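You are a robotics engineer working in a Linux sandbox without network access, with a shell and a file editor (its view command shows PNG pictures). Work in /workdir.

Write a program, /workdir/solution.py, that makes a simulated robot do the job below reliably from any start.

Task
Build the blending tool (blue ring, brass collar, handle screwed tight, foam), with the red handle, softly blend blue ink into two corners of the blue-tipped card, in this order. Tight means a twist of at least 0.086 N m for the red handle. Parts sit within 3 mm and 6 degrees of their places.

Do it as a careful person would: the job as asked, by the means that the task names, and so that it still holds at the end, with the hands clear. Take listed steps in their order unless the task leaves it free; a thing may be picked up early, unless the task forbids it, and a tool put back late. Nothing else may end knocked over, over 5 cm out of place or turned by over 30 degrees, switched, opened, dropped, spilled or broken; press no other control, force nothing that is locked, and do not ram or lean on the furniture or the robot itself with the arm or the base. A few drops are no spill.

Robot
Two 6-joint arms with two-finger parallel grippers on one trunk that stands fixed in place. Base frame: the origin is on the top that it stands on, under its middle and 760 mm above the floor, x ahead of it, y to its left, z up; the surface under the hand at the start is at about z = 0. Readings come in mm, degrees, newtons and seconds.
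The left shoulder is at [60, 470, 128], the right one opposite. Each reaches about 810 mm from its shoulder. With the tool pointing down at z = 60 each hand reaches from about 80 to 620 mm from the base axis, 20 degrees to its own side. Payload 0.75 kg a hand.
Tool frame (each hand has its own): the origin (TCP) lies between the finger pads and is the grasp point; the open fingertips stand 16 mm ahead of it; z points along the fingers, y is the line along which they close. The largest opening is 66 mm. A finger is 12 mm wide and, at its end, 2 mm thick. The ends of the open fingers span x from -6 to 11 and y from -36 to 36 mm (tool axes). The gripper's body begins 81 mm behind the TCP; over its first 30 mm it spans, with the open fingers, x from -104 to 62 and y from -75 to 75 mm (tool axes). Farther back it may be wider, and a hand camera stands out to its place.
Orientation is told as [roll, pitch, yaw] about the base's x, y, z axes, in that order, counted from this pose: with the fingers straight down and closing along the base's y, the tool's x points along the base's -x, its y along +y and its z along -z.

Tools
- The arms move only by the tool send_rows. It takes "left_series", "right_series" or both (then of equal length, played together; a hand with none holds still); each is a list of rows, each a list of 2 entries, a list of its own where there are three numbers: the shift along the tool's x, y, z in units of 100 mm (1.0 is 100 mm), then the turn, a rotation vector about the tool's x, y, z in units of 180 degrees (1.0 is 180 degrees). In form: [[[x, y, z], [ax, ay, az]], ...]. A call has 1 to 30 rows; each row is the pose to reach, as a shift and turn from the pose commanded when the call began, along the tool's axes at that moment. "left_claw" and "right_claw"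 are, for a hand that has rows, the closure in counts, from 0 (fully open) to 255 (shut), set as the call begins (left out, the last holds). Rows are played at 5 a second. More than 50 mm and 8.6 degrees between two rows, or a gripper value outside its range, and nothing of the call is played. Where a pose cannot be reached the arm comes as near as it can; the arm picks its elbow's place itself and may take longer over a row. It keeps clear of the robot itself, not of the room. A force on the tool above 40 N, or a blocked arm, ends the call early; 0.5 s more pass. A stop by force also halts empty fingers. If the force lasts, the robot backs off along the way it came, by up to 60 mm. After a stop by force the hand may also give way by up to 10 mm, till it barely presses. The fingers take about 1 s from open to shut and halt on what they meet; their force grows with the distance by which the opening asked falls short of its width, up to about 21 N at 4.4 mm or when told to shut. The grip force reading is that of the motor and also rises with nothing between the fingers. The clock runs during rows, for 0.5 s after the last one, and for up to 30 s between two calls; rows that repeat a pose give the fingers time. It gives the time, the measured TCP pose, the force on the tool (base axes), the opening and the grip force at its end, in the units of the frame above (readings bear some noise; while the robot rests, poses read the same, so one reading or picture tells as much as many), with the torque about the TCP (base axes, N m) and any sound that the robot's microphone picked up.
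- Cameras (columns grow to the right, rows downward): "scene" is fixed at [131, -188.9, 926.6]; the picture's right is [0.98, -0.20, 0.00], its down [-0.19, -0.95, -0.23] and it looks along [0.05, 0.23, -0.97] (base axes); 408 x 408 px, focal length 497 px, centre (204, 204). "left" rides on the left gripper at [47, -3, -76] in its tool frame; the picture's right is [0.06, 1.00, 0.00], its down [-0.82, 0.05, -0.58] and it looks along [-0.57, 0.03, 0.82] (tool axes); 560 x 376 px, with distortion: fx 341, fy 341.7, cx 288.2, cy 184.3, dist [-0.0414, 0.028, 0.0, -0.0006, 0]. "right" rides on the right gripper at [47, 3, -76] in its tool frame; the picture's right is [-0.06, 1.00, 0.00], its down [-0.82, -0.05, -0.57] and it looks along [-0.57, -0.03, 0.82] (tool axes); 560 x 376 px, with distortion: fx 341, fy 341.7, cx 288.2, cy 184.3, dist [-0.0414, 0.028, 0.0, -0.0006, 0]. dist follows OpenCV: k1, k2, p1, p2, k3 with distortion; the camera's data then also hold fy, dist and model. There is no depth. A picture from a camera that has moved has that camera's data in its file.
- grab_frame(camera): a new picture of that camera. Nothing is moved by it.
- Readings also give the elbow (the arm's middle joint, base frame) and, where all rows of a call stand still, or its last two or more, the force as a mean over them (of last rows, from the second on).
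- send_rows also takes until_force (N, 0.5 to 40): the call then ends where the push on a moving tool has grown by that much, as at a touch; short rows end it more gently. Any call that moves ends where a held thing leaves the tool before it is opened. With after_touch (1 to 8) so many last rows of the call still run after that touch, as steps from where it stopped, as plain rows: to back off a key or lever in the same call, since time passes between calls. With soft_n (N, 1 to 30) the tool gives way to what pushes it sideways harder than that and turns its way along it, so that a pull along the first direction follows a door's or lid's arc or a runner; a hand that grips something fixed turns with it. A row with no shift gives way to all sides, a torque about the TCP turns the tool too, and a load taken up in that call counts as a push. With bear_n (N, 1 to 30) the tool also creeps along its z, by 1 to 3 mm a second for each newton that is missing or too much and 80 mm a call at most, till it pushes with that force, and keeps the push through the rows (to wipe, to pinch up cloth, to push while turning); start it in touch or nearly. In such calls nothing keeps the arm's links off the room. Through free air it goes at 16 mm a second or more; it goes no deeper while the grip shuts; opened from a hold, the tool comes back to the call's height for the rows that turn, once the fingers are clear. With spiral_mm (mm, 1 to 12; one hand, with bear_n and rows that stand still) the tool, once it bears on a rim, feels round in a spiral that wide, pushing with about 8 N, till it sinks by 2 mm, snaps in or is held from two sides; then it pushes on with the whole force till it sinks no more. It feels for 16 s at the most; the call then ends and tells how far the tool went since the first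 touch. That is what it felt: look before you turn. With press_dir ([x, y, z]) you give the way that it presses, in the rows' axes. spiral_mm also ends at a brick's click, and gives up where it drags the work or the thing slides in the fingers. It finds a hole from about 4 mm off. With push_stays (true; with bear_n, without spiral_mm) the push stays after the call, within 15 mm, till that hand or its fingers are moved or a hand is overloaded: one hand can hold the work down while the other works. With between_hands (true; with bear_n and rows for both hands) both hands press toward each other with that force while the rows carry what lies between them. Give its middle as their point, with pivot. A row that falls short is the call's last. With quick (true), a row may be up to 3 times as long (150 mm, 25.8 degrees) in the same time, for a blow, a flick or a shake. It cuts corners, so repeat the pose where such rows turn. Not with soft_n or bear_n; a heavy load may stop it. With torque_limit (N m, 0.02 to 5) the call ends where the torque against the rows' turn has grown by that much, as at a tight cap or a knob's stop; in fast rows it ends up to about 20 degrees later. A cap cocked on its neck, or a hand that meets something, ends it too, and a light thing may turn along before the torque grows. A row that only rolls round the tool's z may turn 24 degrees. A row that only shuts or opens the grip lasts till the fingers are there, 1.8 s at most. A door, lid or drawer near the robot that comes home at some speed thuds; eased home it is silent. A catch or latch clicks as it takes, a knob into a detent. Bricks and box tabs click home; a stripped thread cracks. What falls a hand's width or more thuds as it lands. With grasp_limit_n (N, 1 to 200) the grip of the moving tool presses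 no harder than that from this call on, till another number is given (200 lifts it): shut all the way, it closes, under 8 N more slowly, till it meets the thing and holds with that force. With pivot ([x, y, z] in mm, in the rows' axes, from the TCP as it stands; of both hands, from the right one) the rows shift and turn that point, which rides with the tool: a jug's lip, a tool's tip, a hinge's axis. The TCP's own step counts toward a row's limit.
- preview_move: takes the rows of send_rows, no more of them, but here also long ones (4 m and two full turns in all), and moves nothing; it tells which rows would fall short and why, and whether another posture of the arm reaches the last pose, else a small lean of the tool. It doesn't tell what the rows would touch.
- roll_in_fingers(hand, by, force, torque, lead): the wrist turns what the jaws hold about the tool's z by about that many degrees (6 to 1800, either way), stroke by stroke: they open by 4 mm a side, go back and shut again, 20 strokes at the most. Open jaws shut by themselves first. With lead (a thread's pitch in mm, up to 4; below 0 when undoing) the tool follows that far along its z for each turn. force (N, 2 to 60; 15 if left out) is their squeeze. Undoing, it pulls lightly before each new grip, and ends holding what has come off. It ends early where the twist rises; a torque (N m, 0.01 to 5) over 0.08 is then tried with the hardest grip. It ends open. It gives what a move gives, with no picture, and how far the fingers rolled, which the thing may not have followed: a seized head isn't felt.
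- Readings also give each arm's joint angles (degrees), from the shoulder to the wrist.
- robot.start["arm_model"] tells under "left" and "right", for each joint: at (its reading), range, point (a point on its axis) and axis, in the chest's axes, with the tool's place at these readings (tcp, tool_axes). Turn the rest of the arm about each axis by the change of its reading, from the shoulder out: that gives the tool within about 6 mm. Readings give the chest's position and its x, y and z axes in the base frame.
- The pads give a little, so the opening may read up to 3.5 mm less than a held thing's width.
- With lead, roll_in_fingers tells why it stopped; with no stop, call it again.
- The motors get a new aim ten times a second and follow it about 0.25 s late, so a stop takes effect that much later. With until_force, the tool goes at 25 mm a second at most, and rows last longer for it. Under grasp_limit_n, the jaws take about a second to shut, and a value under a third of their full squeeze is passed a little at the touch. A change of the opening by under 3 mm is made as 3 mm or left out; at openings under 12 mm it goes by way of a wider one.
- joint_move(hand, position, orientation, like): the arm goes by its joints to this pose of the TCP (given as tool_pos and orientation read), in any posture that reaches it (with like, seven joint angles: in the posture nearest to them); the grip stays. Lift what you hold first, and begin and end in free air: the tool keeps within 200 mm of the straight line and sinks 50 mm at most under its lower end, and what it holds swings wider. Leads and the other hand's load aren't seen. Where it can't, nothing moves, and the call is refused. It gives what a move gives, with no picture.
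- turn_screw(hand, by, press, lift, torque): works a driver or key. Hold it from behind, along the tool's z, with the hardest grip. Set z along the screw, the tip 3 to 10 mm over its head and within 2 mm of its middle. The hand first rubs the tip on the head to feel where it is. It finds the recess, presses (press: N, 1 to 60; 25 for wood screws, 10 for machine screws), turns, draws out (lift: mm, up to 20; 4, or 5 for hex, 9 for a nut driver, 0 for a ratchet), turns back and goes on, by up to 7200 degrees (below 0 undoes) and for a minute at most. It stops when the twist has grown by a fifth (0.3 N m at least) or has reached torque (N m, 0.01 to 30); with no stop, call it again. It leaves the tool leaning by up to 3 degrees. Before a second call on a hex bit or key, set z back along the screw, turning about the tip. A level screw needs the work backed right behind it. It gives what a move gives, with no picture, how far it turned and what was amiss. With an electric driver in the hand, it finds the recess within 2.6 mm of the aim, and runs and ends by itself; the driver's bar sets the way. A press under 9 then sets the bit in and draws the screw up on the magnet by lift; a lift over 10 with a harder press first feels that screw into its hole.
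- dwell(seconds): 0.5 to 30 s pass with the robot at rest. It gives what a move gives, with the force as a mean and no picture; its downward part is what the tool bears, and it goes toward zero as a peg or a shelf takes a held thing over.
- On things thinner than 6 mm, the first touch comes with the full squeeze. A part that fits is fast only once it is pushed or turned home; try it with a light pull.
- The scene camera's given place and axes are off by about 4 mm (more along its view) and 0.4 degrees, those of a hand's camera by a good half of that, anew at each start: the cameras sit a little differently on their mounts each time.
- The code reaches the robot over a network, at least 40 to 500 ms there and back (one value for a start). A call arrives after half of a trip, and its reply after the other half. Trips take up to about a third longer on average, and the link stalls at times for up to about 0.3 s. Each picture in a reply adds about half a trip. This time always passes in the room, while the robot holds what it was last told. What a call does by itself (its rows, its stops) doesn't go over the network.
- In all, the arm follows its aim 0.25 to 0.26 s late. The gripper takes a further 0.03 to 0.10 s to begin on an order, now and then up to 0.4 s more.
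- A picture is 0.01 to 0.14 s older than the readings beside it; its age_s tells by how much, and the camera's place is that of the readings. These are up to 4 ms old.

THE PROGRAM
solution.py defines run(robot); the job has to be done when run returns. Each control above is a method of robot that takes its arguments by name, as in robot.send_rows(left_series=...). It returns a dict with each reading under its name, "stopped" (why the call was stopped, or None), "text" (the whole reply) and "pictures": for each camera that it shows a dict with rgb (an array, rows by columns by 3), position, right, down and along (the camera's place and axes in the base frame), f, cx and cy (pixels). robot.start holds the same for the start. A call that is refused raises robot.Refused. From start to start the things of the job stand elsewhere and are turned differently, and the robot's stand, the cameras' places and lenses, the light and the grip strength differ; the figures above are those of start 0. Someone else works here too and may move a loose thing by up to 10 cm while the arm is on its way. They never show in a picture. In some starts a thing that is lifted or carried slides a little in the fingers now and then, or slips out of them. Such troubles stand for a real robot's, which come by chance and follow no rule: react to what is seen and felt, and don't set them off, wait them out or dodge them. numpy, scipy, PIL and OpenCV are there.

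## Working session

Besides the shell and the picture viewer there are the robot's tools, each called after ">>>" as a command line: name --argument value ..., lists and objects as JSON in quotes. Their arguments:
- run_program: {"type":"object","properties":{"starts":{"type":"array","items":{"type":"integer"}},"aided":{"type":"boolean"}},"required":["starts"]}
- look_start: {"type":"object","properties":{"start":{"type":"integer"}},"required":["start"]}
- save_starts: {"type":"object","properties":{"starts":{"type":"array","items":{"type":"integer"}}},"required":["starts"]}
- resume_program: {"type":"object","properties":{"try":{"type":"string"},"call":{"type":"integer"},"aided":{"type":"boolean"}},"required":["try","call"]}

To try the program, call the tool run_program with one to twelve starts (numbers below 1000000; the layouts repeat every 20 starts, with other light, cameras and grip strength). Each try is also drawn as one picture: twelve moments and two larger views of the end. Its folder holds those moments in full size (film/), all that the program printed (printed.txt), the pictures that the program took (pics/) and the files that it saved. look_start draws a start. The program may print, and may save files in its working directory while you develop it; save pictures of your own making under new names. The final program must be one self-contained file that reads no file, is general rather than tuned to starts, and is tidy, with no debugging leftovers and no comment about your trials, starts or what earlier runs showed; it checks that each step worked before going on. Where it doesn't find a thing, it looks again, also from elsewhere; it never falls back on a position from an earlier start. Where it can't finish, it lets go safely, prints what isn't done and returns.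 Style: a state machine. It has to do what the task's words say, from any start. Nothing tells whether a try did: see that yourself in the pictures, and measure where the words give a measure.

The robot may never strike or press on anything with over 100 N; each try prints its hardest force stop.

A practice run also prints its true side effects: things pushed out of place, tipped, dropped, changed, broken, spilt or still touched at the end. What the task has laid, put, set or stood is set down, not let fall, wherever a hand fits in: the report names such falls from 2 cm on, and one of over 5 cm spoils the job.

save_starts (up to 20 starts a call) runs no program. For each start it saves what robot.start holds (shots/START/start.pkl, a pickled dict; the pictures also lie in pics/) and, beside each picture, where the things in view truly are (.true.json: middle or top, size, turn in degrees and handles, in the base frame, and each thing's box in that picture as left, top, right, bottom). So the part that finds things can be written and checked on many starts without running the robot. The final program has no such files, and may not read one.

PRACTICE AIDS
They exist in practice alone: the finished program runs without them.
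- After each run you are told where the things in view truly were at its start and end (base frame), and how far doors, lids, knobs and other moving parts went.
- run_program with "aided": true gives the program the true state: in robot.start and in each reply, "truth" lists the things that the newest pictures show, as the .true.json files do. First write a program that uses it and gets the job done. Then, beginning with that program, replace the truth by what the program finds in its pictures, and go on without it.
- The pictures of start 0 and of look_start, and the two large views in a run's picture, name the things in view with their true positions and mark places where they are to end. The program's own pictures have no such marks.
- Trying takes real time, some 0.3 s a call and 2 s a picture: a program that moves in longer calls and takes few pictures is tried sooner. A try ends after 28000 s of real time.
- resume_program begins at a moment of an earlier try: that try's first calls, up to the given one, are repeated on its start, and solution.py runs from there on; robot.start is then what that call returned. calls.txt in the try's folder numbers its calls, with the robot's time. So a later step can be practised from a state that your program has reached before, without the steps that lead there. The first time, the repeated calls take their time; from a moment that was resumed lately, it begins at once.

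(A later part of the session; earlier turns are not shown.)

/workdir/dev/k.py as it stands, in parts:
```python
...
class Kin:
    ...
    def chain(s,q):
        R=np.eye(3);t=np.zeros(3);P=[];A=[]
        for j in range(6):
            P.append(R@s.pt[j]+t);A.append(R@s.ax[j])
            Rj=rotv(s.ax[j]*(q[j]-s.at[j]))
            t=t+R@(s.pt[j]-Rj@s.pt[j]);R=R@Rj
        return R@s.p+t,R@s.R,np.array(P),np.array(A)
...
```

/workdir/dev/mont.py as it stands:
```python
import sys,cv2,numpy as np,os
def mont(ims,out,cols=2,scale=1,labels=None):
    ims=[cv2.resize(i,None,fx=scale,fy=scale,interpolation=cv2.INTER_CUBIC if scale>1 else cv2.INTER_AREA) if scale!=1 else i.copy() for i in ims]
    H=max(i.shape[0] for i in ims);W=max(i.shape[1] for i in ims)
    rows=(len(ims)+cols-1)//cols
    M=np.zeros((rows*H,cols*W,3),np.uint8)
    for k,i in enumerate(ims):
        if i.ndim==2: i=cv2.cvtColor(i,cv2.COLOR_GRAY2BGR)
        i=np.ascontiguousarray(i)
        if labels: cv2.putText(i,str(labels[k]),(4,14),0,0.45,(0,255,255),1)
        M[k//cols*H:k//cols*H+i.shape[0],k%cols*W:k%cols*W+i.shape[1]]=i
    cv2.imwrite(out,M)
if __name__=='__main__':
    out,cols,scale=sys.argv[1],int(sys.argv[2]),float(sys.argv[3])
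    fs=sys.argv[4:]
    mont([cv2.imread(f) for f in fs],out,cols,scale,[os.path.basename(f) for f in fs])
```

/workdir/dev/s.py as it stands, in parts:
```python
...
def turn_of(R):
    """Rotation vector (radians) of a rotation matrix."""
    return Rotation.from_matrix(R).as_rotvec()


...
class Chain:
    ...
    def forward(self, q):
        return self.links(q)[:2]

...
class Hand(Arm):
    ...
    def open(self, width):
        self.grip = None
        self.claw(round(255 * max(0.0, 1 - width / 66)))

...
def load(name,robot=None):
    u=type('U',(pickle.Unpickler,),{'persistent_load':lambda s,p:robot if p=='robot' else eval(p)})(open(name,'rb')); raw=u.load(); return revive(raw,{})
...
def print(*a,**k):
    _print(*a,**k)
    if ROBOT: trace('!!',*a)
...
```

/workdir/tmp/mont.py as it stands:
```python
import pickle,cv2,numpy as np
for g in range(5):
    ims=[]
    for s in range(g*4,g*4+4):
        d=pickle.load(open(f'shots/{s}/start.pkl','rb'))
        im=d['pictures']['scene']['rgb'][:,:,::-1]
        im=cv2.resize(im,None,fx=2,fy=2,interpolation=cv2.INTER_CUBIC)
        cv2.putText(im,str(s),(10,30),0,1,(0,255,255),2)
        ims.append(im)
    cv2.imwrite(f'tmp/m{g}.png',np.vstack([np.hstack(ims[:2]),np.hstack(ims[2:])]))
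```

View /workdir/tmp/v.png

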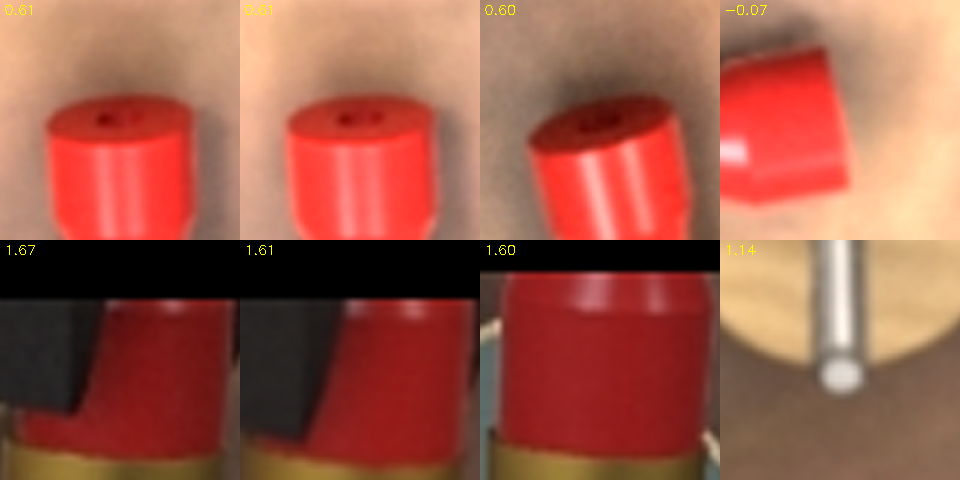

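```bash
cd /workdir && cat > tmp/t21.py <<'EOF'
import pickle,numpy as np,collections
np.set_printoptions(precision=2,suppress=True,linewidth=200)
G=collections.defaultdict(list)
for run in ('049_start51','049_start56','050_start56','050_start51','047_start45'):
    M=pickle.load(open(f'runs/{run}/moves.pkl','rb'))
    for a,b in zip(M,M[1:]):
        if a['hand']==b['hand'] and b['n']-a['n']>=2 and np.abs(b['q0']-a['q']).max()>0 and np.abs(b['q0']-a['q']).max()<0.05:
            d=a['J'][:3]@(b['q0']-a['q']); G[a['by'][0],a['rest']].append(np.r_[np.hypot(*d[:2]),abs(d[2]),np.degrees(np.abs(b['q0']-a['q']))])
            if a['by'][0]=='lower': print(run,a['n'],'creep',d,np.degrees(b['q0']-a['q']),'lag',np.degrees(a['aims'][-1]-a['q']))
for k,v in G.items(): print(k,len(v),'med',np.median(v,0),'p90',np.percentile(v,90,axis=0))
M=pickle.load(open('runs/049_start51/moves.pkl','rb'))
for m in M:
    if 476<=m['n']<=530: 
        p,R=m['pose']; print(m['n'],m['by'][:2],p,'lag',np.degrees(m['aims'][-1]-m['q']),'dq',np.degrees(m['q']-m['q0']))
EOF
python tmp/t21.py
```

```text
050_start56 92 creep [ 0.5   0.61 -3.59] [-0.13  0.57 -0.16  0.23 -0.12  0.06] lag [-0.05  0.53 -0.18  0.4  -0.06 -0.35]
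050_start56 98 creep [-0.95 -1.04  0.27] [ 0.08 -0.25  0.35  0.   -0.13  0.07] lag [ 0.07 -0.12  0.02  0.16 -0.04 -0.22]
050_start56 179 creep [-4.75  3.82  1.19] [ 0.94  0.18 -0.55 -0.51  0.11  1.47] lag [ 0.12  0.67 -0.18  0.07  0.13  0.12]
050_start56 182 creep [-0.81 -0.99  0.14] [ 0.05 -0.24  0.35  0.05 -0.15  0.04] lag [ 0.31 -0.84  0.21 -0.05 -0.39  0.23]
050_start56 188 creep [1.6 1.  0.1] [-0.1   0.16 -0.3  -0.14  0.01  0.84] lag [-0.19 -1.59 -0.12 -0.52 -0.17  0.17]
050_start56 194 creep [-0.92 -1.   -0.08] [ 0.05 -0.21  0.37  0.07 -0.16  0.05] lag [-0.1  -1.31  0.19 -0.31 -0.09  0.09]
050_start56 274 creep [1.2 0.2 0.1] [ 0.02  0.12 -0.23 -0.39  0.17  0.69] lag [ 0.06 -1.58 -0.02 -0.73  0.07  0.38]
050_start56 280 creep [-0.79 -1.29 -0.02] [ 0.01 -0.22  0.36  0.11 -0.09 -0.03] lag [ 0.01 -1.19  0.1  -0.31  0.18 -0.04]
050_start56 292 creep [-2.39  4.3  -4.69] [ 0.39  0.96 -0.56  0.15 -0.42  0.36] lag [-0.   -1.51  0.24 -0.35 -0.05  0.09]
050_start51 82 creep [ 0.13  0.36 -0.15] [ 0.    0.11 -0.16  0.03  0.07  0.06] lag [-0.16  0.14  0.28  0.33 -0.45  0.04]
050_start51 93 creep [-0.11  0.25 -0.36] [ 0.02  0.12 -0.14  0.01  0.1   0.11] lag [-0.12  0.38  0.46  0.14 -0.3   0.03]
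050_start51 145 creep [ 2.09  1.65 -2.27] [-0.23 -0.49  1.33  0.46 -2.28 -0.91] lag [-0.09 -0.58  0.64  0.12 -0.4  -0.02]
050_start51 148 creep [ 0.13  0.32 -0.29] [ 0.01  0.08 -0.08 -0.01 -0.02  0.04] lag [ 0.16 -0.34  0.41 -0.06 -0.46  0.17]
047_start45 306 creep [ 1.17  1.06 -0.41] [-0.07  0.23 -0.29 -0.02 -0.03 -0.12] lag [-0.09  0.44  0.17  0.73 -0.11 -0.37]
047_start45 311 creep [ 0.79  1.46 -0.04] [-0.01  0.24 -0.39 -0.04  0.06  0.02] lag [-0.09  0.5  -0.03  0.7  -0.01 -0.27]
('follow', 2) 322 med [1.41 0.17 0.07 0.18 0.25 0.04 0.07 0.09] p90 [2.17 0.51 0.21 0.3  0.46 0.09 0.19 0.25]
('lower', 1) 15 med [1.41 0.27 0.05 0.22 0.35 0.07 0.11 0.07] p90 [4.02 3.06 0.33 0.54 0.56 0.43 0.32 0.88]
477 ['claw', 'open'] [277.86  41.43 113.7 ] lag [-0.09 -0.1  -0.3   0.44  0.47  0.24] dq [-0.01  0.09 -0.22  0.03  0.11 -0.11]
478 ['follow', 'travel'] [322.37  21.92  82.02] lag [-0.26 -0.62  1.46  0.36 -0.42 -0.11] dq [-4.98  0.65  4.82 -0.04 -5.35 -4.85]
480 ['follow', 'hover'] [323.43  21.91  31.53] lag [-0.2   0.28 -0.26  0.29  0.69 -0.05] dq [ -0.16   0.13   9.42   0.03 -11.17  -0.04]
481 ['lower', 'home_in'] [323.23  20.77  25.51] lag [-0.14 -0.05 -0.12  0.43  0.5   0.05] dq [-0.06  0.69 -0.14  0.06  0.15 -0.11]
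482 ['lower', 'home_in'] [321.32  20.7   20.99] lag [-0.15 -0.31  0.17  0.24  0.1   0.07] dq [ 0.01  0.62 -0.29  0.46  0.34 -0.01]
483 ['lower', 'home_in'] [321.52  20.8   20.98] lag [-0.14 -0.22  0.26  0.23 -0.04  0.08] dq [-0.01  0.05 -0.09 -0.    0.05 -0.01]
484 ['lower', 'home_in'] [321.72  20.9   20.78] lag [-0.12 -0.1   0.34  0.23 -0.12  0.09] dq [-0.01  0.06 -0.08 -0.    0.02 -0.01]
485 ['lower', 'home_in'] [321.98  21.42  19.29] lag [-0.13  0.14 -0.01  0.24  0.49  0.2 ] dq [ 0.01 -0.03  0.35 -0.01 -0.61 -0.11]
486 ['claw', 'shut'] [321.99  20.7   17.08] lag [-0.08 -0.19  0.18  0.21  0.25  0.07] dq [-0.05  0.32 -0.18  0.03  0.25  0.14]
487 ['follow', 'move'] [322.15  20.65  34.45] lag [-0.04 -2.35 -0.41  0.14  0.59  0.13] dq [-0.04 -0.73 -1.99  0.07  2.93 -0.04]
490 ['follow', 'travel'] [363.34 -33.73  85.55] lag [-0.3  -2.34  0.37  0.01  0.26 -0.4 ] dq [  -6.45   -8.76    6.24   -0.75    2.29 -233.07]
492 ['follow', 'hover'] [367.14 -30.79  75.24] lag [-0.22  0.02  0.59  0.21  0.24 -0.28] dq [-0.24 -0.39  2.77 -0.2  -4.26 -0.42]
493 ['lower', 'home_in'] [366.15 -32.12  71.02] lag [-0.22  0.08  0.34  0.35  0.37 -0.26] dq [-0.01  0.31  0.24  0.03  0.09 -0.01]
494 ['lower', 'home_in'] [365.34 -33.03  66.41] lag [-0.21  0.25 -0.18  0.46  0.74 -0.32] dq [-0.    0.21  0.52  0.05 -0.37  0.06]
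495 ['lower', 'home_in'] [363.7  -32.98  61.38] lag [-0.19  0.15 -0.32  0.12  0.67 -0.2 ] dq [-0.03  0.46  0.14  0.47 -0.06 -0.12]
496 ['follow', 'home_in'] [364.72 -32.98  66.9 ] lag [-0.12 -0.42  0.02  0.18  0.29 -0.18] dq [-0.07 -0.41 -0.33 -0.05  0.39 -0.02]
497 ['lower', 'home_in'] [364.82 -32.88  66.9 ] lag [-0.11 -0.07  0.08  0.21  0.06 -0.18] dq [-0.    0.03 -0.06 -0.    0.03 -0.  ]
498 ['lower', 'home_in'] [365.87 -31.56  65.9 ] lag [-0.09  0.2   0.06  0.2   0.43 -0.12] dq [-0.02  0.1   0.02  0.04 -0.54 -0.06]
499 ['lower', 'home_in'] [365.18 -32.69  60.78] lag [-0.07  0.    0.1   0.23  0.3  -0.1 ] dq [-0.02  0.57 -0.05  0.01  0.26 -0.02]
500 ['lower', 'onto_stud'] [365.29 -32.58  59.9 ] lag [-0.1   0.06  0.17  0.37  0.31 -0.14] dq [ 0.03  0.13 -0.06 -0.08 -0.    0.04]
501 ['lower', 'onto_stud'] [365.37 -32.49  59.88] lag [-0.07  0.28  0.13  0.36  0.43 -0.09] dq [-0.03 -0.02  0.04  0.08 -0.08 -0.05]
502 ['lower', 'onto_stud'] [365.17 -32.51  59.84] lag [-0.04  0.38  0.29  0.29  0.28 -0.15] dq [-0.03  0.09 -0.16  0.13  0.22  0.06]
503 ['follow', 'move'] [365.2  -33.26  86.37] lag [ 0.17 -2.21 -0.39 -0.26  0.36  0.03] dq [ 0.   -1.14 -3.08 -0.13  4.29  0.13]
505 ['follow', 'hover'] [367.44 -32.5   73.46] lag [ 0.11 -0.01  0.32  0.19  0.34  0.01] dq [-0.13 -0.55  3.54 -0.57 -4.36 -0.56]
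506 ['lower', 'home_in'] [365.61 -31.65  70.13] lag [ 0.07 -0.01  0.36  0.08  0.33 -0.05] dq [ 0.04  0.38 -0.04  0.47  0.05  0.06]
507 ['lower', 'home_in'] [365.02 -32.56  66.64] lag [ 0.06  0.12  0.13  0.11  0.38 -0.05] dq [ 0.01  0.25  0.23 -0.03 -0.05 -0.  ]
508 ['lower', 'home_in'] [364.81 -32.56  64.13] lag [ 0.04  0.29  0.01  0.16  0.46 -0.06] dq [ 0.02  0.2   0.12 -0.01 -0.18  0.01]
509 ['lower', 'home_in'] [364.89 -32.35  62.53] lag [ 0.04  0.4  -0.08  0.16  0.59 -0.05] dq [ 0.    0.13  0.08  0.   -0.21 -0.01]
510 ['lower', 'onto_stud'] [364.3  -33.27  59.94] lag [ 0.03  0.38 -0.2   0.19  0.51 -0.15] dq [ 0.01  0.21  0.12 -0.03  0.08  0.11]
511 ['lower', 'onto_stud'] [364.2  -33.16  59.84] lag [ 0.02  0.57 -0.2   0.2   0.38 -0.17] dq [ 0.02  0.01  0.    0.   -0.01  0.01]
512 ['lower', 'onto_stud'] [364.39 -32.97  59.72] lag [ 0.05  0.74 -0.19  0.11  0.32 -0.12] dq [-0.03  0.02 -0.01  0.08 -0.07 -0.05]
513 ['lower', 'onto_stud'] [364.39 -32.65  59.83] lag [ 0.01  0.95 -0.19  0.16  0.3  -0.17] dq [ 0.04 -0.01 -0.   -0.07 -0.07  0.05]
514 ['follow', 'move'] [364.5  -32.6   84.48] lag [-0.01 -1.92 -1.16  0.07  1.21 -0.15] dq [ 0.07 -1.   -2.97 -0.19  3.95  0.36]
516 ['follow', 'hover'] [365.95 -31.03  72.99] lag [-0.26 -0.16  0.37  0.18  0.19 -0.29] dq [-0.26  0.14  2.01  0.06 -2.76 -0.46]
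517 ['lower', 'home_in'] [366.13 -30.93  70.27] lag [-0.22 -0.01  0.24  0.11  0.47 -0.33] dq [-0.03  0.22  0.13  0.07 -0.28  0.04]
518 ['lower', 'home_in'] [365.63 -31.95  65.67] lag [-0.22 -0.04  0.08  0.15  0.46 -0.32] dq [-0.01  0.41  0.15 -0.04  0.01 -0.01]
519 ['lower', 'home_in'] [365.64 -32.06  65.37] lag [-0.21  0.06  0.23  0.19  0.22 -0.32] dq [-0.    0.11 -0.15 -0.01  0.17  0.01]
520 ['lower', 'home_in'] [365.91 -31.74  63.57] lag [-0.2   0.24 -0.01  0.21  0.58 -0.28] dq [-0.01  0.06  0.24  0.02 -0.44 -0.04]
521 ['lower', 'onto_stud'] [365.71 -31.86  61.65] lag [-0.19  0.21  0.02  0.16  0.56 -0.26] dq [-0.01  0.22 -0.03  0.06  0.03 -0.02]
522 ['lower', 'onto_stud'] [365.72 -31.85  61.56] lag [-0.22  0.34  0.11  0.23  0.46 -0.31] dq [ 0.03  0.06 -0.09 -0.08  0.09  0.05]
523 ['lower', 'onto_stud'] [365.91 -31.85  61.56] lag [-0.2   0.5   0.16  0.23  0.44 -0.29] dq [-0.02  0.03 -0.05 -0.    0.02 -0.02]
524 ['follow', 'move'] [365.51 -31.83  86.44] lag [ 0.02 -2.48 -0.09  0.15  0.3  -0.13] dq [ 0.01 -0.73 -3.49  0.08  4.54 -0.2 ]
526 ['follow', 'hover'] [366.15 -32.02  74.31] lag [-0.1  -0.19  0.59  0.1   0.2  -0.16] dq [-0.21 -1.    4.23 -0.15 -4.58 -0.23]
527 ['lower', 'home_in'] [365.65 -32.63  71.01] lag [-0.12 -0.12  0.5   0.38  0.29 -0.18] dq [ 0.02  0.3   0.09 -0.03  0.03  0.02]
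528 ['lower', 'home_in'] [363.91 -32.17  67.39] lag [-0.12  0.04  0.19  0.13  0.59 -0.08] dq [ 0.    0.22  0.31  0.49 -0.27 -0.1 ]
529 ['lower', 'home_in'] [363.22 -33.    62.17] lag [-0.12 -0.26  0.32  0.12  0.31 -0.08] dq [ 0.    0.63 -0.13  0.01  0.28  0.  ]
530 ['follow', 'home_in'] [363.73 -33.18  64.7 ] lag [-0.11 -0.62  0.22  0.24  0.37 -0.09] dq [-0.01 -0.33  0.1  -0.12 -0.07  0.01]
```

```bash
cd /workdir && cat > tmp/t22.py <<'EOF'
import sys,glob; sys.path.insert(0,'/workdir/dev')
from s import *
for run in ('049_start51','049_start56','046_start44','046_start45'):
    M=pickle.load(open(f'runs/{run}/moves.pkl','rb')); job=load(f'runs/{run}/ck53.pkl')[2]
    for h in (job.left,job.right):
        E=[]
        for a,b in zip(M,M[1:]):
            if a['hand']==b['hand']==h.hand and b['n']-a['n']==2 and 0<np.abs(b['q0']-a['q']).max()<0.05:
                (p,R),(p2,R2)=h.chain.forward(a['q']),h.chain.forward(b['q0'])
                E.append(np.r_[R.T@(p2-p),np.degrees(turn_of(R.T@R2)),p2-p])
        E=np.array(E); print(run,h.hand,len(E),'mount',h.mount[0],'\n  mean',E.mean(0),'\n  std ',E.std(0),'cam err',h.error[12:15])
st=pickle.load(open('shots/0/start.pkl','rb')); pic=st['pictures']['right']
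print({k:v for k,v in pic.items() if k!='rgb'}); print(st['right_tool_pos'],st['right_orientation'],st['arm_model']['right']['tcp'],st['arm_model']['right']['tool_axes'],st['chest position'])
EOF
python tmp/t22.py; grep -n "mount\|snap" src/30_calib.py
```

```text
049_start51 left 28 mount [ 46.13  -1.89 -75.9 ] 
  mean [ 0.8  -0.06 -0.19  0.   -0.    0.01 -0.08  0.65  0.2 ] 
  std  [0.54 0.65 0.28 0.05 0.04 0.04 0.69 0.66 0.28] cam err [ 3.02 -0.08 -3.15]
049_start51 right 83 mount [ 47.4    3.63 -76.64] 
  mean [-0.39 -1.01  0.07  0.06  0.07  0.02 -0.19  1.19  0.02] 
  std  [0.64 0.96 0.27 0.05 0.05 0.03 0.65 0.78 0.28] cam err [ 2.47 -0.44 -3.76]
049_start56 left 29 mount [ 47.82  -3.99 -76.11] 
  mean [-1.    0.33  0.1  -0.   -0.08 -0.02  0.44 -0.7  -0.06] 
  std  [0.65 0.48 0.41 0.04 0.03 0.03 0.88 0.6  0.34] cam err [ 1.53 -1.24 -1.14]
049_start56 right 57 mount [ 46.43   1.76 -76.69] 
  mean [ 0.84  0.96 -0.03 -0.05 -0.04 -0.03  0.02 -1.08  0.01] 
  std  [0.69 0.76 0.21 0.04 0.04 0.03 0.92 0.8  0.24] cam err [ 0.26 -0.19 -2.65]
046_start44 left 68 mount [ 46.36  -3.03 -75.89] 
  mean [ 0.4   0.64 -0.04  0.02 -0.01 -0.01  0.92  0.16  0.1 ] 
  std  [0.57 0.56 0.25 0.04 0.04 0.04 0.41 0.37 0.26] cam err [-1.52 -0.15  1.48]
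046_start44 right 58 mount [ 46.26   3.25 -76.5 ] 
  mean [ 0.43 -0.38  0.1   0.03 -0.02 -0.06  0.42  0.27 -0.04] 
  std  [0.57 0.52 0.18 0.04 0.04 0.03 0.59 0.57 0.21] cam err [ 0.75 -0.95 -1.5 ]
046_start45 left 59 mount [ 46.15  -3.17 -75.84] 
  mean [ 0.31  0.54 -0.   -0.05  0.09  0.02  0.47  0.27  0.09] 
  std  [0.45 0.58 0.15 0.06 0.04 0.03 0.33 0.7  0.2 ] cam err [ 1.18  0.15 -1.41]
046_start45 right 67 mount [ 46.23   3.27 -76.5 ] 
  mean [ 0.67 -0.62  0.17  0.06  0.06 -0.    0.74  0.22 -0.11] 
  std  [0.67 0.65 0.17 0.06 0.06 0.03 0.66 0.83 0.18] cam err [ 1.19  0.63 -1.76]
{'position': array([ 273.2, -312.3,  409. ]), 'right': array([ 0.06,  1.  , -0.01]), 'down': array([ 0.82, -0.05,  0.57]), 'along': array([ 0.57, -0.04, -0.82]), 'f': 341.0, 'cx': 288.2, 'cy': 184.3, 'fy': 341.7, 'dist': array([-0.04,  0.03,  0.  , -0.  ,  0.  ]), 'model': 'radial', 'age_s': 0.039}
[319.8, -314.5, 332.5] [-0.3, 0.4, 0.0] [319.9, -314.6, 204.2] [[-1.0, -0.001, 0.0077], [-0.001, 1.0, -0.0055], [-0.0077, -0.0055, -1.0]] [-0.1, 0.1, 127.8]
```

```bash
cd /workdir && cat > tmp/t23.py <<'EOF'
import sys,glob; sys.path.insert(0,'/workdir/dev')
from s import *
for run in ('049_start51','049_start56','046_start44','046_start45'):
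    M=pickle.load(open(f'runs/{run}/moves.pkl','rb')); job=load(f'runs/{run}/ck53.pkl')[2]
    for h in (job.left,job.right):
        A=[];B=[]
        for a,b in zip(M,M[1:]):
            if a['hand']==b['hand']==h.hand and b['n']-a['n']==2 and 0<np.abs(b['q0']-a['q']).max()<0.05:
                (p,R),(p2,R2)=h.chain.forward(a['q']),h.chain.forward(b['q0'])
                A.append(np.c_[R,np.eye(3)]); B.append(p2+R2@h.mount[0]-p-R@h.mount[0])
        A=np.concatenate(A);B=np.concatenate(B); x=np.linalg.lstsq(A,B,rcond=None)[0]; r=(B-A@x).reshape(-1,3)
        print(run,h.hand,'true mount',h.mount[0]+x[:3],'base',x[3:],'resid',r.std(0),'mad',np.median(np.abs(r),0))
EOF
python tmp/t23.py; cat src/30_calib.py
```

```text
049_start51 left true mount [ 47.08  -2.78 -75.7 ] base [0.82 0.83 0.34] resid [0.17 0.2  0.15] mad [0.13 0.16 0.11]
049_start51 right true mount [ 47.03   2.78 -76.08] base [-0.25  1.03  0.63] resid [0.17 0.17 0.27] mad [0.12 0.08 0.18]
049_start56 left true mount [ 47.01  -2.79 -75.8 ] base [-0.56 -1.06  0.23] resid [0.17 0.12 0.16] mad [0.11 0.07 0.09]
049_start56 right true mount [ 47.04   2.83 -75.77] base [ 0.47 -0.98  0.87] resid [0.16 0.14 0.16] mad [0.12 0.09 0.13]
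046_start44 left true mount [ 46.96  -2.84 -75.73] base [ 0.93 -0.16  0.21] resid [0.15 0.14 0.24] mad [0.11 0.11 0.12]
046_start44 right true mount [ 47.04   2.83 -75.57] base [0.61 0.56 0.85] resid [0.16 0.14 0.15] mad [0.1  0.1  0.08]
046_start45 left true mount [ 47.    -2.76 -75.68] base [ 0.8  -0.43  0.29] resid [0.18 0.19 0.13] mad [0.13 0.14 0.09]
046_start45 right true mount [ 47.03   2.79 -75.89] base [0.68 0.46 0.51] resid [0.16 0.16 0.16] mad [0.09 0.11 0.14]

# ---------------------------------------------------------------- calibration on the table's grain

CELL, GRID_ORIGIN, GRID_SHAPE = 1.5, np.array([20.0, -480.0]), (720, 380)
GRID = GRID_ORIGIN + CELL * np.dstack(np.mgrid[:GRID_SHAPE[0], :GRID_SHAPE[1]][::-1])


def table_colour(rgb):
    """Median log colour of the bare top: brightness, red over green, green over blue."""
    c = log_colour(blur(rgb.astype(np.float32), 1.0))[::3, ::3].reshape(-1, 3)
    brown = (c[:, 0] > 3.7) & (c[:, 0] < 5.2) & (c[:, 1] > 0.05) & (c[:, 1] < 0.55) & (np.abs(c[:, 2] - 0.22) < 0.28)
    return np.median(c[brown], 0) if brown.sum() > 50 else np.array([4.5, 0.25, 0.2])


def log_colour(rgb):
    g = np.log(rgb + 4.0)
    return np.stack([g.mean(-1), g[..., 0] - g[..., 1], g[..., 1] - g[..., 2]], -1)


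class Grain:
    """The bare table top in one picture, seen from above and reduced to its fine pattern."""

    def __init__(self, camera):
        self.camera = camera
        points = np.dstack([GRID, np.zeros(GRID_SHAPE)])
        self.pattern = np.zeros(GRID_SHAPE + (3,), np.float32)
        self.bare = np.zeros(GRID_SHAPE, np.float32)
        ys, xs = np.nonzero(self.shown(points[::8, ::8])[0])
        if len(ys):
            part = np.s_[max(8 * ys.min() - 8, 0):8 * ys.max() + 8, max(8 * xs.min() - 8, 0):8 * xs.max() + 8]
            self.pattern[part], self.bare[part] = self.extract(points[part])

    def shown(self, points):
        d = points - self.camera.p
        distance = np.linalg.norm(d, axis=-1)
        uv = self.camera.project(points)
        steep = (d @ self.camera.R[:, 2] > 0.4 * distance) & (self.camera.p[2] > 0.42 * distance)
        return self.camera.inside(uv, 3) & steep, uv, distance

    def extract(self, points):
        shown, uv, distance = self.shown(points)
        image = self.camera.rgb.astype(np.float32)
        top, pixels = sample(image, uv), CELL * self.camera.K[0, 0] / distance
        for limit, sigma in ((1.5, 0.9), (3.0, 1.8)):
            top = np.where((pixels > limit)[..., None], sample(blur(image, sigma), uv), top)
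        colour = log_colour(top).astype(np.float32)
        smooth = blur(colour, 0.8)
        bare = shown & (np.abs(smooth - table_colour(self.camera.rgb)) < [0.5, 0.15, 0.16]).all(-1)
        weight = bare.astype(np.float32)
        bare &= np.abs(smooth[..., 0] - blur(smooth[..., 0] * weight, 10) / (blur(weight, 10) + 1e-3)) < 0.25
        weight = cv2.erode(bare.astype(np.float32), np.ones((5, 5)))
        colour *= weight[..., None] * np.float32([1.0, 1.5, 1.2])
        fine, coarse = (blur(colour, s) / (blur(weight, s)[..., None] + 1e-3) for s in (1.1, 4.0))
        pattern = (fine - coarse) * weight[..., None]
        power = blur((pattern ** 2).sum(-1), 8) / (blur(weight, 8) + 1e-3)
        return pattern / np.sqrt(power + 1e-5)[..., None], weight

    def match(self, other, half, reach, most=90):
        """Pairs of table points, in this view and the other, that show the same patch of grain."""
        n, pairs = half + reach, []
        box = (2 * half + 1,) * 2
        good = (cv2.blur(self.bare, box) > 0.55) & (cv2.blur(other.bare, box) > 0.5)
        good[:n], good[-n - 1:], good[:, :n], good[:, -n - 1:] = False, False, False, False
        step = max(9, int(math.sqrt(good.sum() / most)))
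        power = (other.pattern ** 2).sum(-1)
        offsets = np.mgrid[-half:half + 1, -half:half + 1][::-1]
        for y, x in np.argwhere(good[::step, ::step]) * step:
            near, wide = np.s_[y - half:y + half + 1, x - half:x + half + 1], np.s_[y - n:y + n + 1, x - n:x + n + 1]
            own = (self.pattern[near] ** 2).sum() + 1e-6
            score = cv2.matchTemplate(other.pattern[wide], self.pattern[near], cv2.TM_CCORR)
            score /= np.sqrt(own * np.maximum(cv2.matchTemplate(power[wide], self.bare[near], cv2.TM_CCORR), own / 2))
            _, best, _, (i, j) = cv2.minMaxLoc(score)
            if best < 0.3 or not (0 < i < 2 * reach and 0 < j < 2 * reach):
                continue
            shift = np.array([i + peak_offset(*score[j, i - 1:i + 2]), j + peak_offset(*score[j - 1:j + 2, i])]) - reach
            middle = np.array([x, y]) + (offsets * self.bare[near]).sum((1, 2)) / self.bare[near].sum()
            pairs.append(np.r_[GRID_ORIGIN + CELL * middle, 0, GRID_ORIGIN + CELL * (middle + shift), 0])
        return np.array(pairs).reshape(-1, 2, 3)

    def rays(self, points):
        return (points - self.camera.p) @ self.camera.R


def peak_offset(before, peak, after):
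    return 0.5 * (before - after) / np.minimum(before - 2 * peak + after, -1e-9)


class View:
    """A picture of the calibration, with the joint readings that belong to it."""

    def __init__(self, picture, arm, q):
        self.picture, self.arm, self.q, self.grain = picture, arm, q, None


class Calibration:
    """Fits the errors of both arms so that all views agree on the table's grain."""
    SPREAD = np.r_[Arm.ERROR_SPREAD, Arm.ERROR_SPREAD]
    SIZE = len(SPREAD)

    def __init__(self, arms):
        self.arms, self.views, self.links, self.information = arms, [], [], np.eye(self.SIZE)

    def state(self):
        return np.r_[self.arms[0].error, self.arms[1].error] / self.SPREAD

    def adopt(self, state):
        self.arms[0].error, self.arms[1].error = np.split(state * self.SPREAD, 2)

    def columns(self, view):
        return np.split(np.arange(self.SIZE), 2)[self.arms.index(view.arm)]

    def place(self, view, state):
        return view.arm.camera_pose(view.q, (state * self.SPREAD)[self.columns(view)])

    def grain(self, view):
        camera = Camera(view.picture, *view.arm.camera_pose(view.q))
        old = view.grain and view.grain.camera
        if not old or norm(old.p - camera.p) + camera.p[2] * norm(turn_of(old.R @ camera.R.T)) > 2.5:
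            view.grain = Grain(camera)
        return view.grain

    def sensitivities(self, views):
        """Each view's place and axes, and how they change with the state."""
        state, found = self.state(), {}
        for view in views:
            p, R = self.place(view, state)
            change = np.zeros((6, self.SIZE))
            for k in self.columns(view):
                p1, R1 = self.place(view, state + 1e-3 * np.eye(self.SIZE)[k])
                D = R1 @ R.T
                change[:, k] = np.r_[p1 - p, D[2, 1], D[0, 2], D[1, 0]] * 1e3
            found[view] = p, R, change
        return found

    @staticmethod
    def ground(rays, p, R, change):
        """Where rays meet the table, and how that changes with the state."""
        d = rays @ R.T
        d *= -p[2] / d[:, 2:]
        slide = np.eye(3)[:2] - (d[:, :2] / d[:, 2:])[:, :, None] * UP
        swing = np.cross(np.eye(3)[None], d[:, None]).transpose(0, 2, 1)
        return (p + d)[:, :2], slide @ change[:3] + slide @ swing @ change[3:]

    def gaps(self, link, places):
        (a, Ja), (b, Jb) = (self.ground(rays, *places[view]) for view, rays in link)
        return a - b, Ja - Jb

    def fit(self, tolerance, rounds=3):
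        for _ in range(rounds):
            places = self.sensitivities(self.views)
            H, g = np.eye(self.SIZE), self.state()
            for link in self.links:
                gap, J = self.gaps(link, places)
                weight = np.repeat((1 + (gap ** 2).sum(1) / tolerance ** 2) ** -2.0, 2) * min(1.5, 75 / len(gap))
                J = J.reshape(-1, self.SIZE)
                H, g = H + J.T @ (J * weight[:, None]), g + J.T @ (weight * gap.ravel())
            self.adopt(self.state() - np.linalg.solve(H, g))
            self.information = H

    def consensus(self, links, places):
        """Shift the state to where most of these rough matches agree."""
        gap, J = (np.concatenate(part) for part in zip(*(self.gaps(link, places) for link in links)))
        spread = np.linalg.inv(self.information)
        rng, best = np.random.default_rng(0), (-1e9, None)
        for _ in range(500):
            chosen = rng.choice(len(gap), 3, replace=False)
            A = J[chosen].reshape(6, self.SIZE)
            step = -spread @ A.T @ np.linalg.solve(A @ spread @ A.T + 3 * np.eye(6), gap[chosen].ravel())
            score = np.exp(-((gap + J @ step) ** 2).sum(1) / 15).sum() - 0.05 * step @ self.information @ step
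            if score > best[0]:
                best = score, step
        self.adopt(self.state() + best[1])

    def doubt(self, view, other):
        """By how many mm the table that two views share may still lie apart in them."""
        cells = np.argwhere(self.grain(view).bare * self.grain(other).bare)[::100, ::-1]
        points = np.c_[GRID_ORIGIN + CELL * cells, np.zeros(len(cells))]
        link = [(v, v.grain.rays(points)) for v in (view, other)]
        J = self.gaps(link, self.sensitivities([view, other]))[1].reshape(-1, self.SIZE)
        return math.sqrt((J.T * np.linalg.solve(self.information, J.T)).sum(0).mean())

    def link(self, view, others):
        """Match a view with the others that it overlaps most; tells whether enough matches agree."""
        overlap = {other: (self.grain(view).bare * self.grain(other).bare).sum() for other in others}
        partners = [other for other in sorted(others, key=overlap.get)[:-4:-1] if overlap[other] > 1500]
        if not partners:
            return False
        doubt, kept, before = self.doubt(view, partners[0]), self.links, (self.state(), self.information)
        for half, reach, tolerance in [(16, 30, 5.0)] * (doubt > 2.5) + [(14, 9, 2.0)] * (doubt > 0.6) + [(12, 4, 0.9)]:
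            matches = [(other, self.grain(view).match(self.grain(other), half, reach)) for other in partners]
            links = [((view, view.grain.rays(pairs[:, 0])), (other, other.grain.rays(pairs[:, 1])))
                     for other, pairs in matches if len(pairs) >= 6]
            if not links:
                break
            if reach > 4:
                self.consensus(links, self.sensitivities(partners + [view]))
            self.links = kept + links
            self.fit(tolerance)
        places = self.sensitivities(partners + [view])
        gaps = np.concatenate([np.linalg.norm(self.gaps(link, places)[0], axis=1) for link in links] + [[]])
        if (gaps < 1.2).sum() >= max(12, 0.5 * len(gaps)):
            return True
        self.links, self.information = kept, before[1]
        self.adopt(before[0])
        return False

    def own_views(self, arm):
        return [view for view in self.views if view.arm is arm]

    def add(self, view):
        """Take a view into the fit of its arm; tells whether it agrees with the earlier ones."""
        others = self.own_views(view.arm)
        self.views.append(view)
        if others and not self.link(view, others):
            self.views.pop()
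        return view in self.views

    def join(self):
        """Bring both arms into one frame."""
        first, second = (self.own_views(arm) for arm in self.arms)
        return sum(self.link(view, second) for view in first[:4]) >= 2
```

```bash
cd /workdir && cat dev/card.py | head -30; python dev/card.py 049_start56 84 && cp tmp/v.png tmp/v1.png && python dev/card.py 049_start51 120 && python - <<'EOF'
import cv2,numpy as np
a,b=cv2.imread('/workdir/tmp/v1.png'),cv2.imread('/workdir/tmp/v.png'); print(a.shape,b.shape)
cv2.imwrite('/workdir/tmp/v.png',np.vstack([a,b]))
EOF
```

```text
# usage: python dev/card.py run idx,idx ; rectified card views + blueness
import sys; sys.path.insert(0,'/workdir/dev')
from s import *
import glob
run=glob.glob(f'/workdir/runs/{sys.argv[1]}*')[0]
L=load(run+'/log.pkl')
idx=[k for k,(l,f) in enumerate(L) if f[1] is CARD]
sel=[idx[int(k[1:])] if k[0]=='c' else int(k) for k in sys.argv[2].split(',')]
rows=[]
for k in sel:
    line,(shots,part,place)=L[k]
    u,v=np.meshgrid(np.arange(-76,76,.5),np.arange(-60,60,.5))
    P=place.at(np.dstack([u,v]))
    ims=[]
    for s in shots[:2]:
        uv=s.project(P); ok=(s.inside(uv,1)*sample(s.free,uv))[...,None]
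        im=(sample(s.rgb,uv)*ok).astype(np.uint8)[:,:,::-1]
        c=sample(s.colour,uv); b=-(c[...,1]+c[...,2]); w=np.percentile(b[(ok[...,0]>.5)&(np.abs(u)<66)&(np.abs(v)<50)],35)
        hm=(cv2.applyColorMap(np.clip((b-w)*400+20,0,255).astype(np.uint8),cv2.COLORMAP_TURBO)*ok).astype(np.uint8)
        ims+=[np.ascontiguousarray(im),hm]
    cv2.putText(ims[0],f'#{k}',(4,14),0,.5,(0,255,255),1)
    rows.append(np.hstack(ims))
cv2.imwrite('/workdir/tmp/v.png',np.vstack(rows))
(240, 1216, 3) (240, 1216, 3)
```

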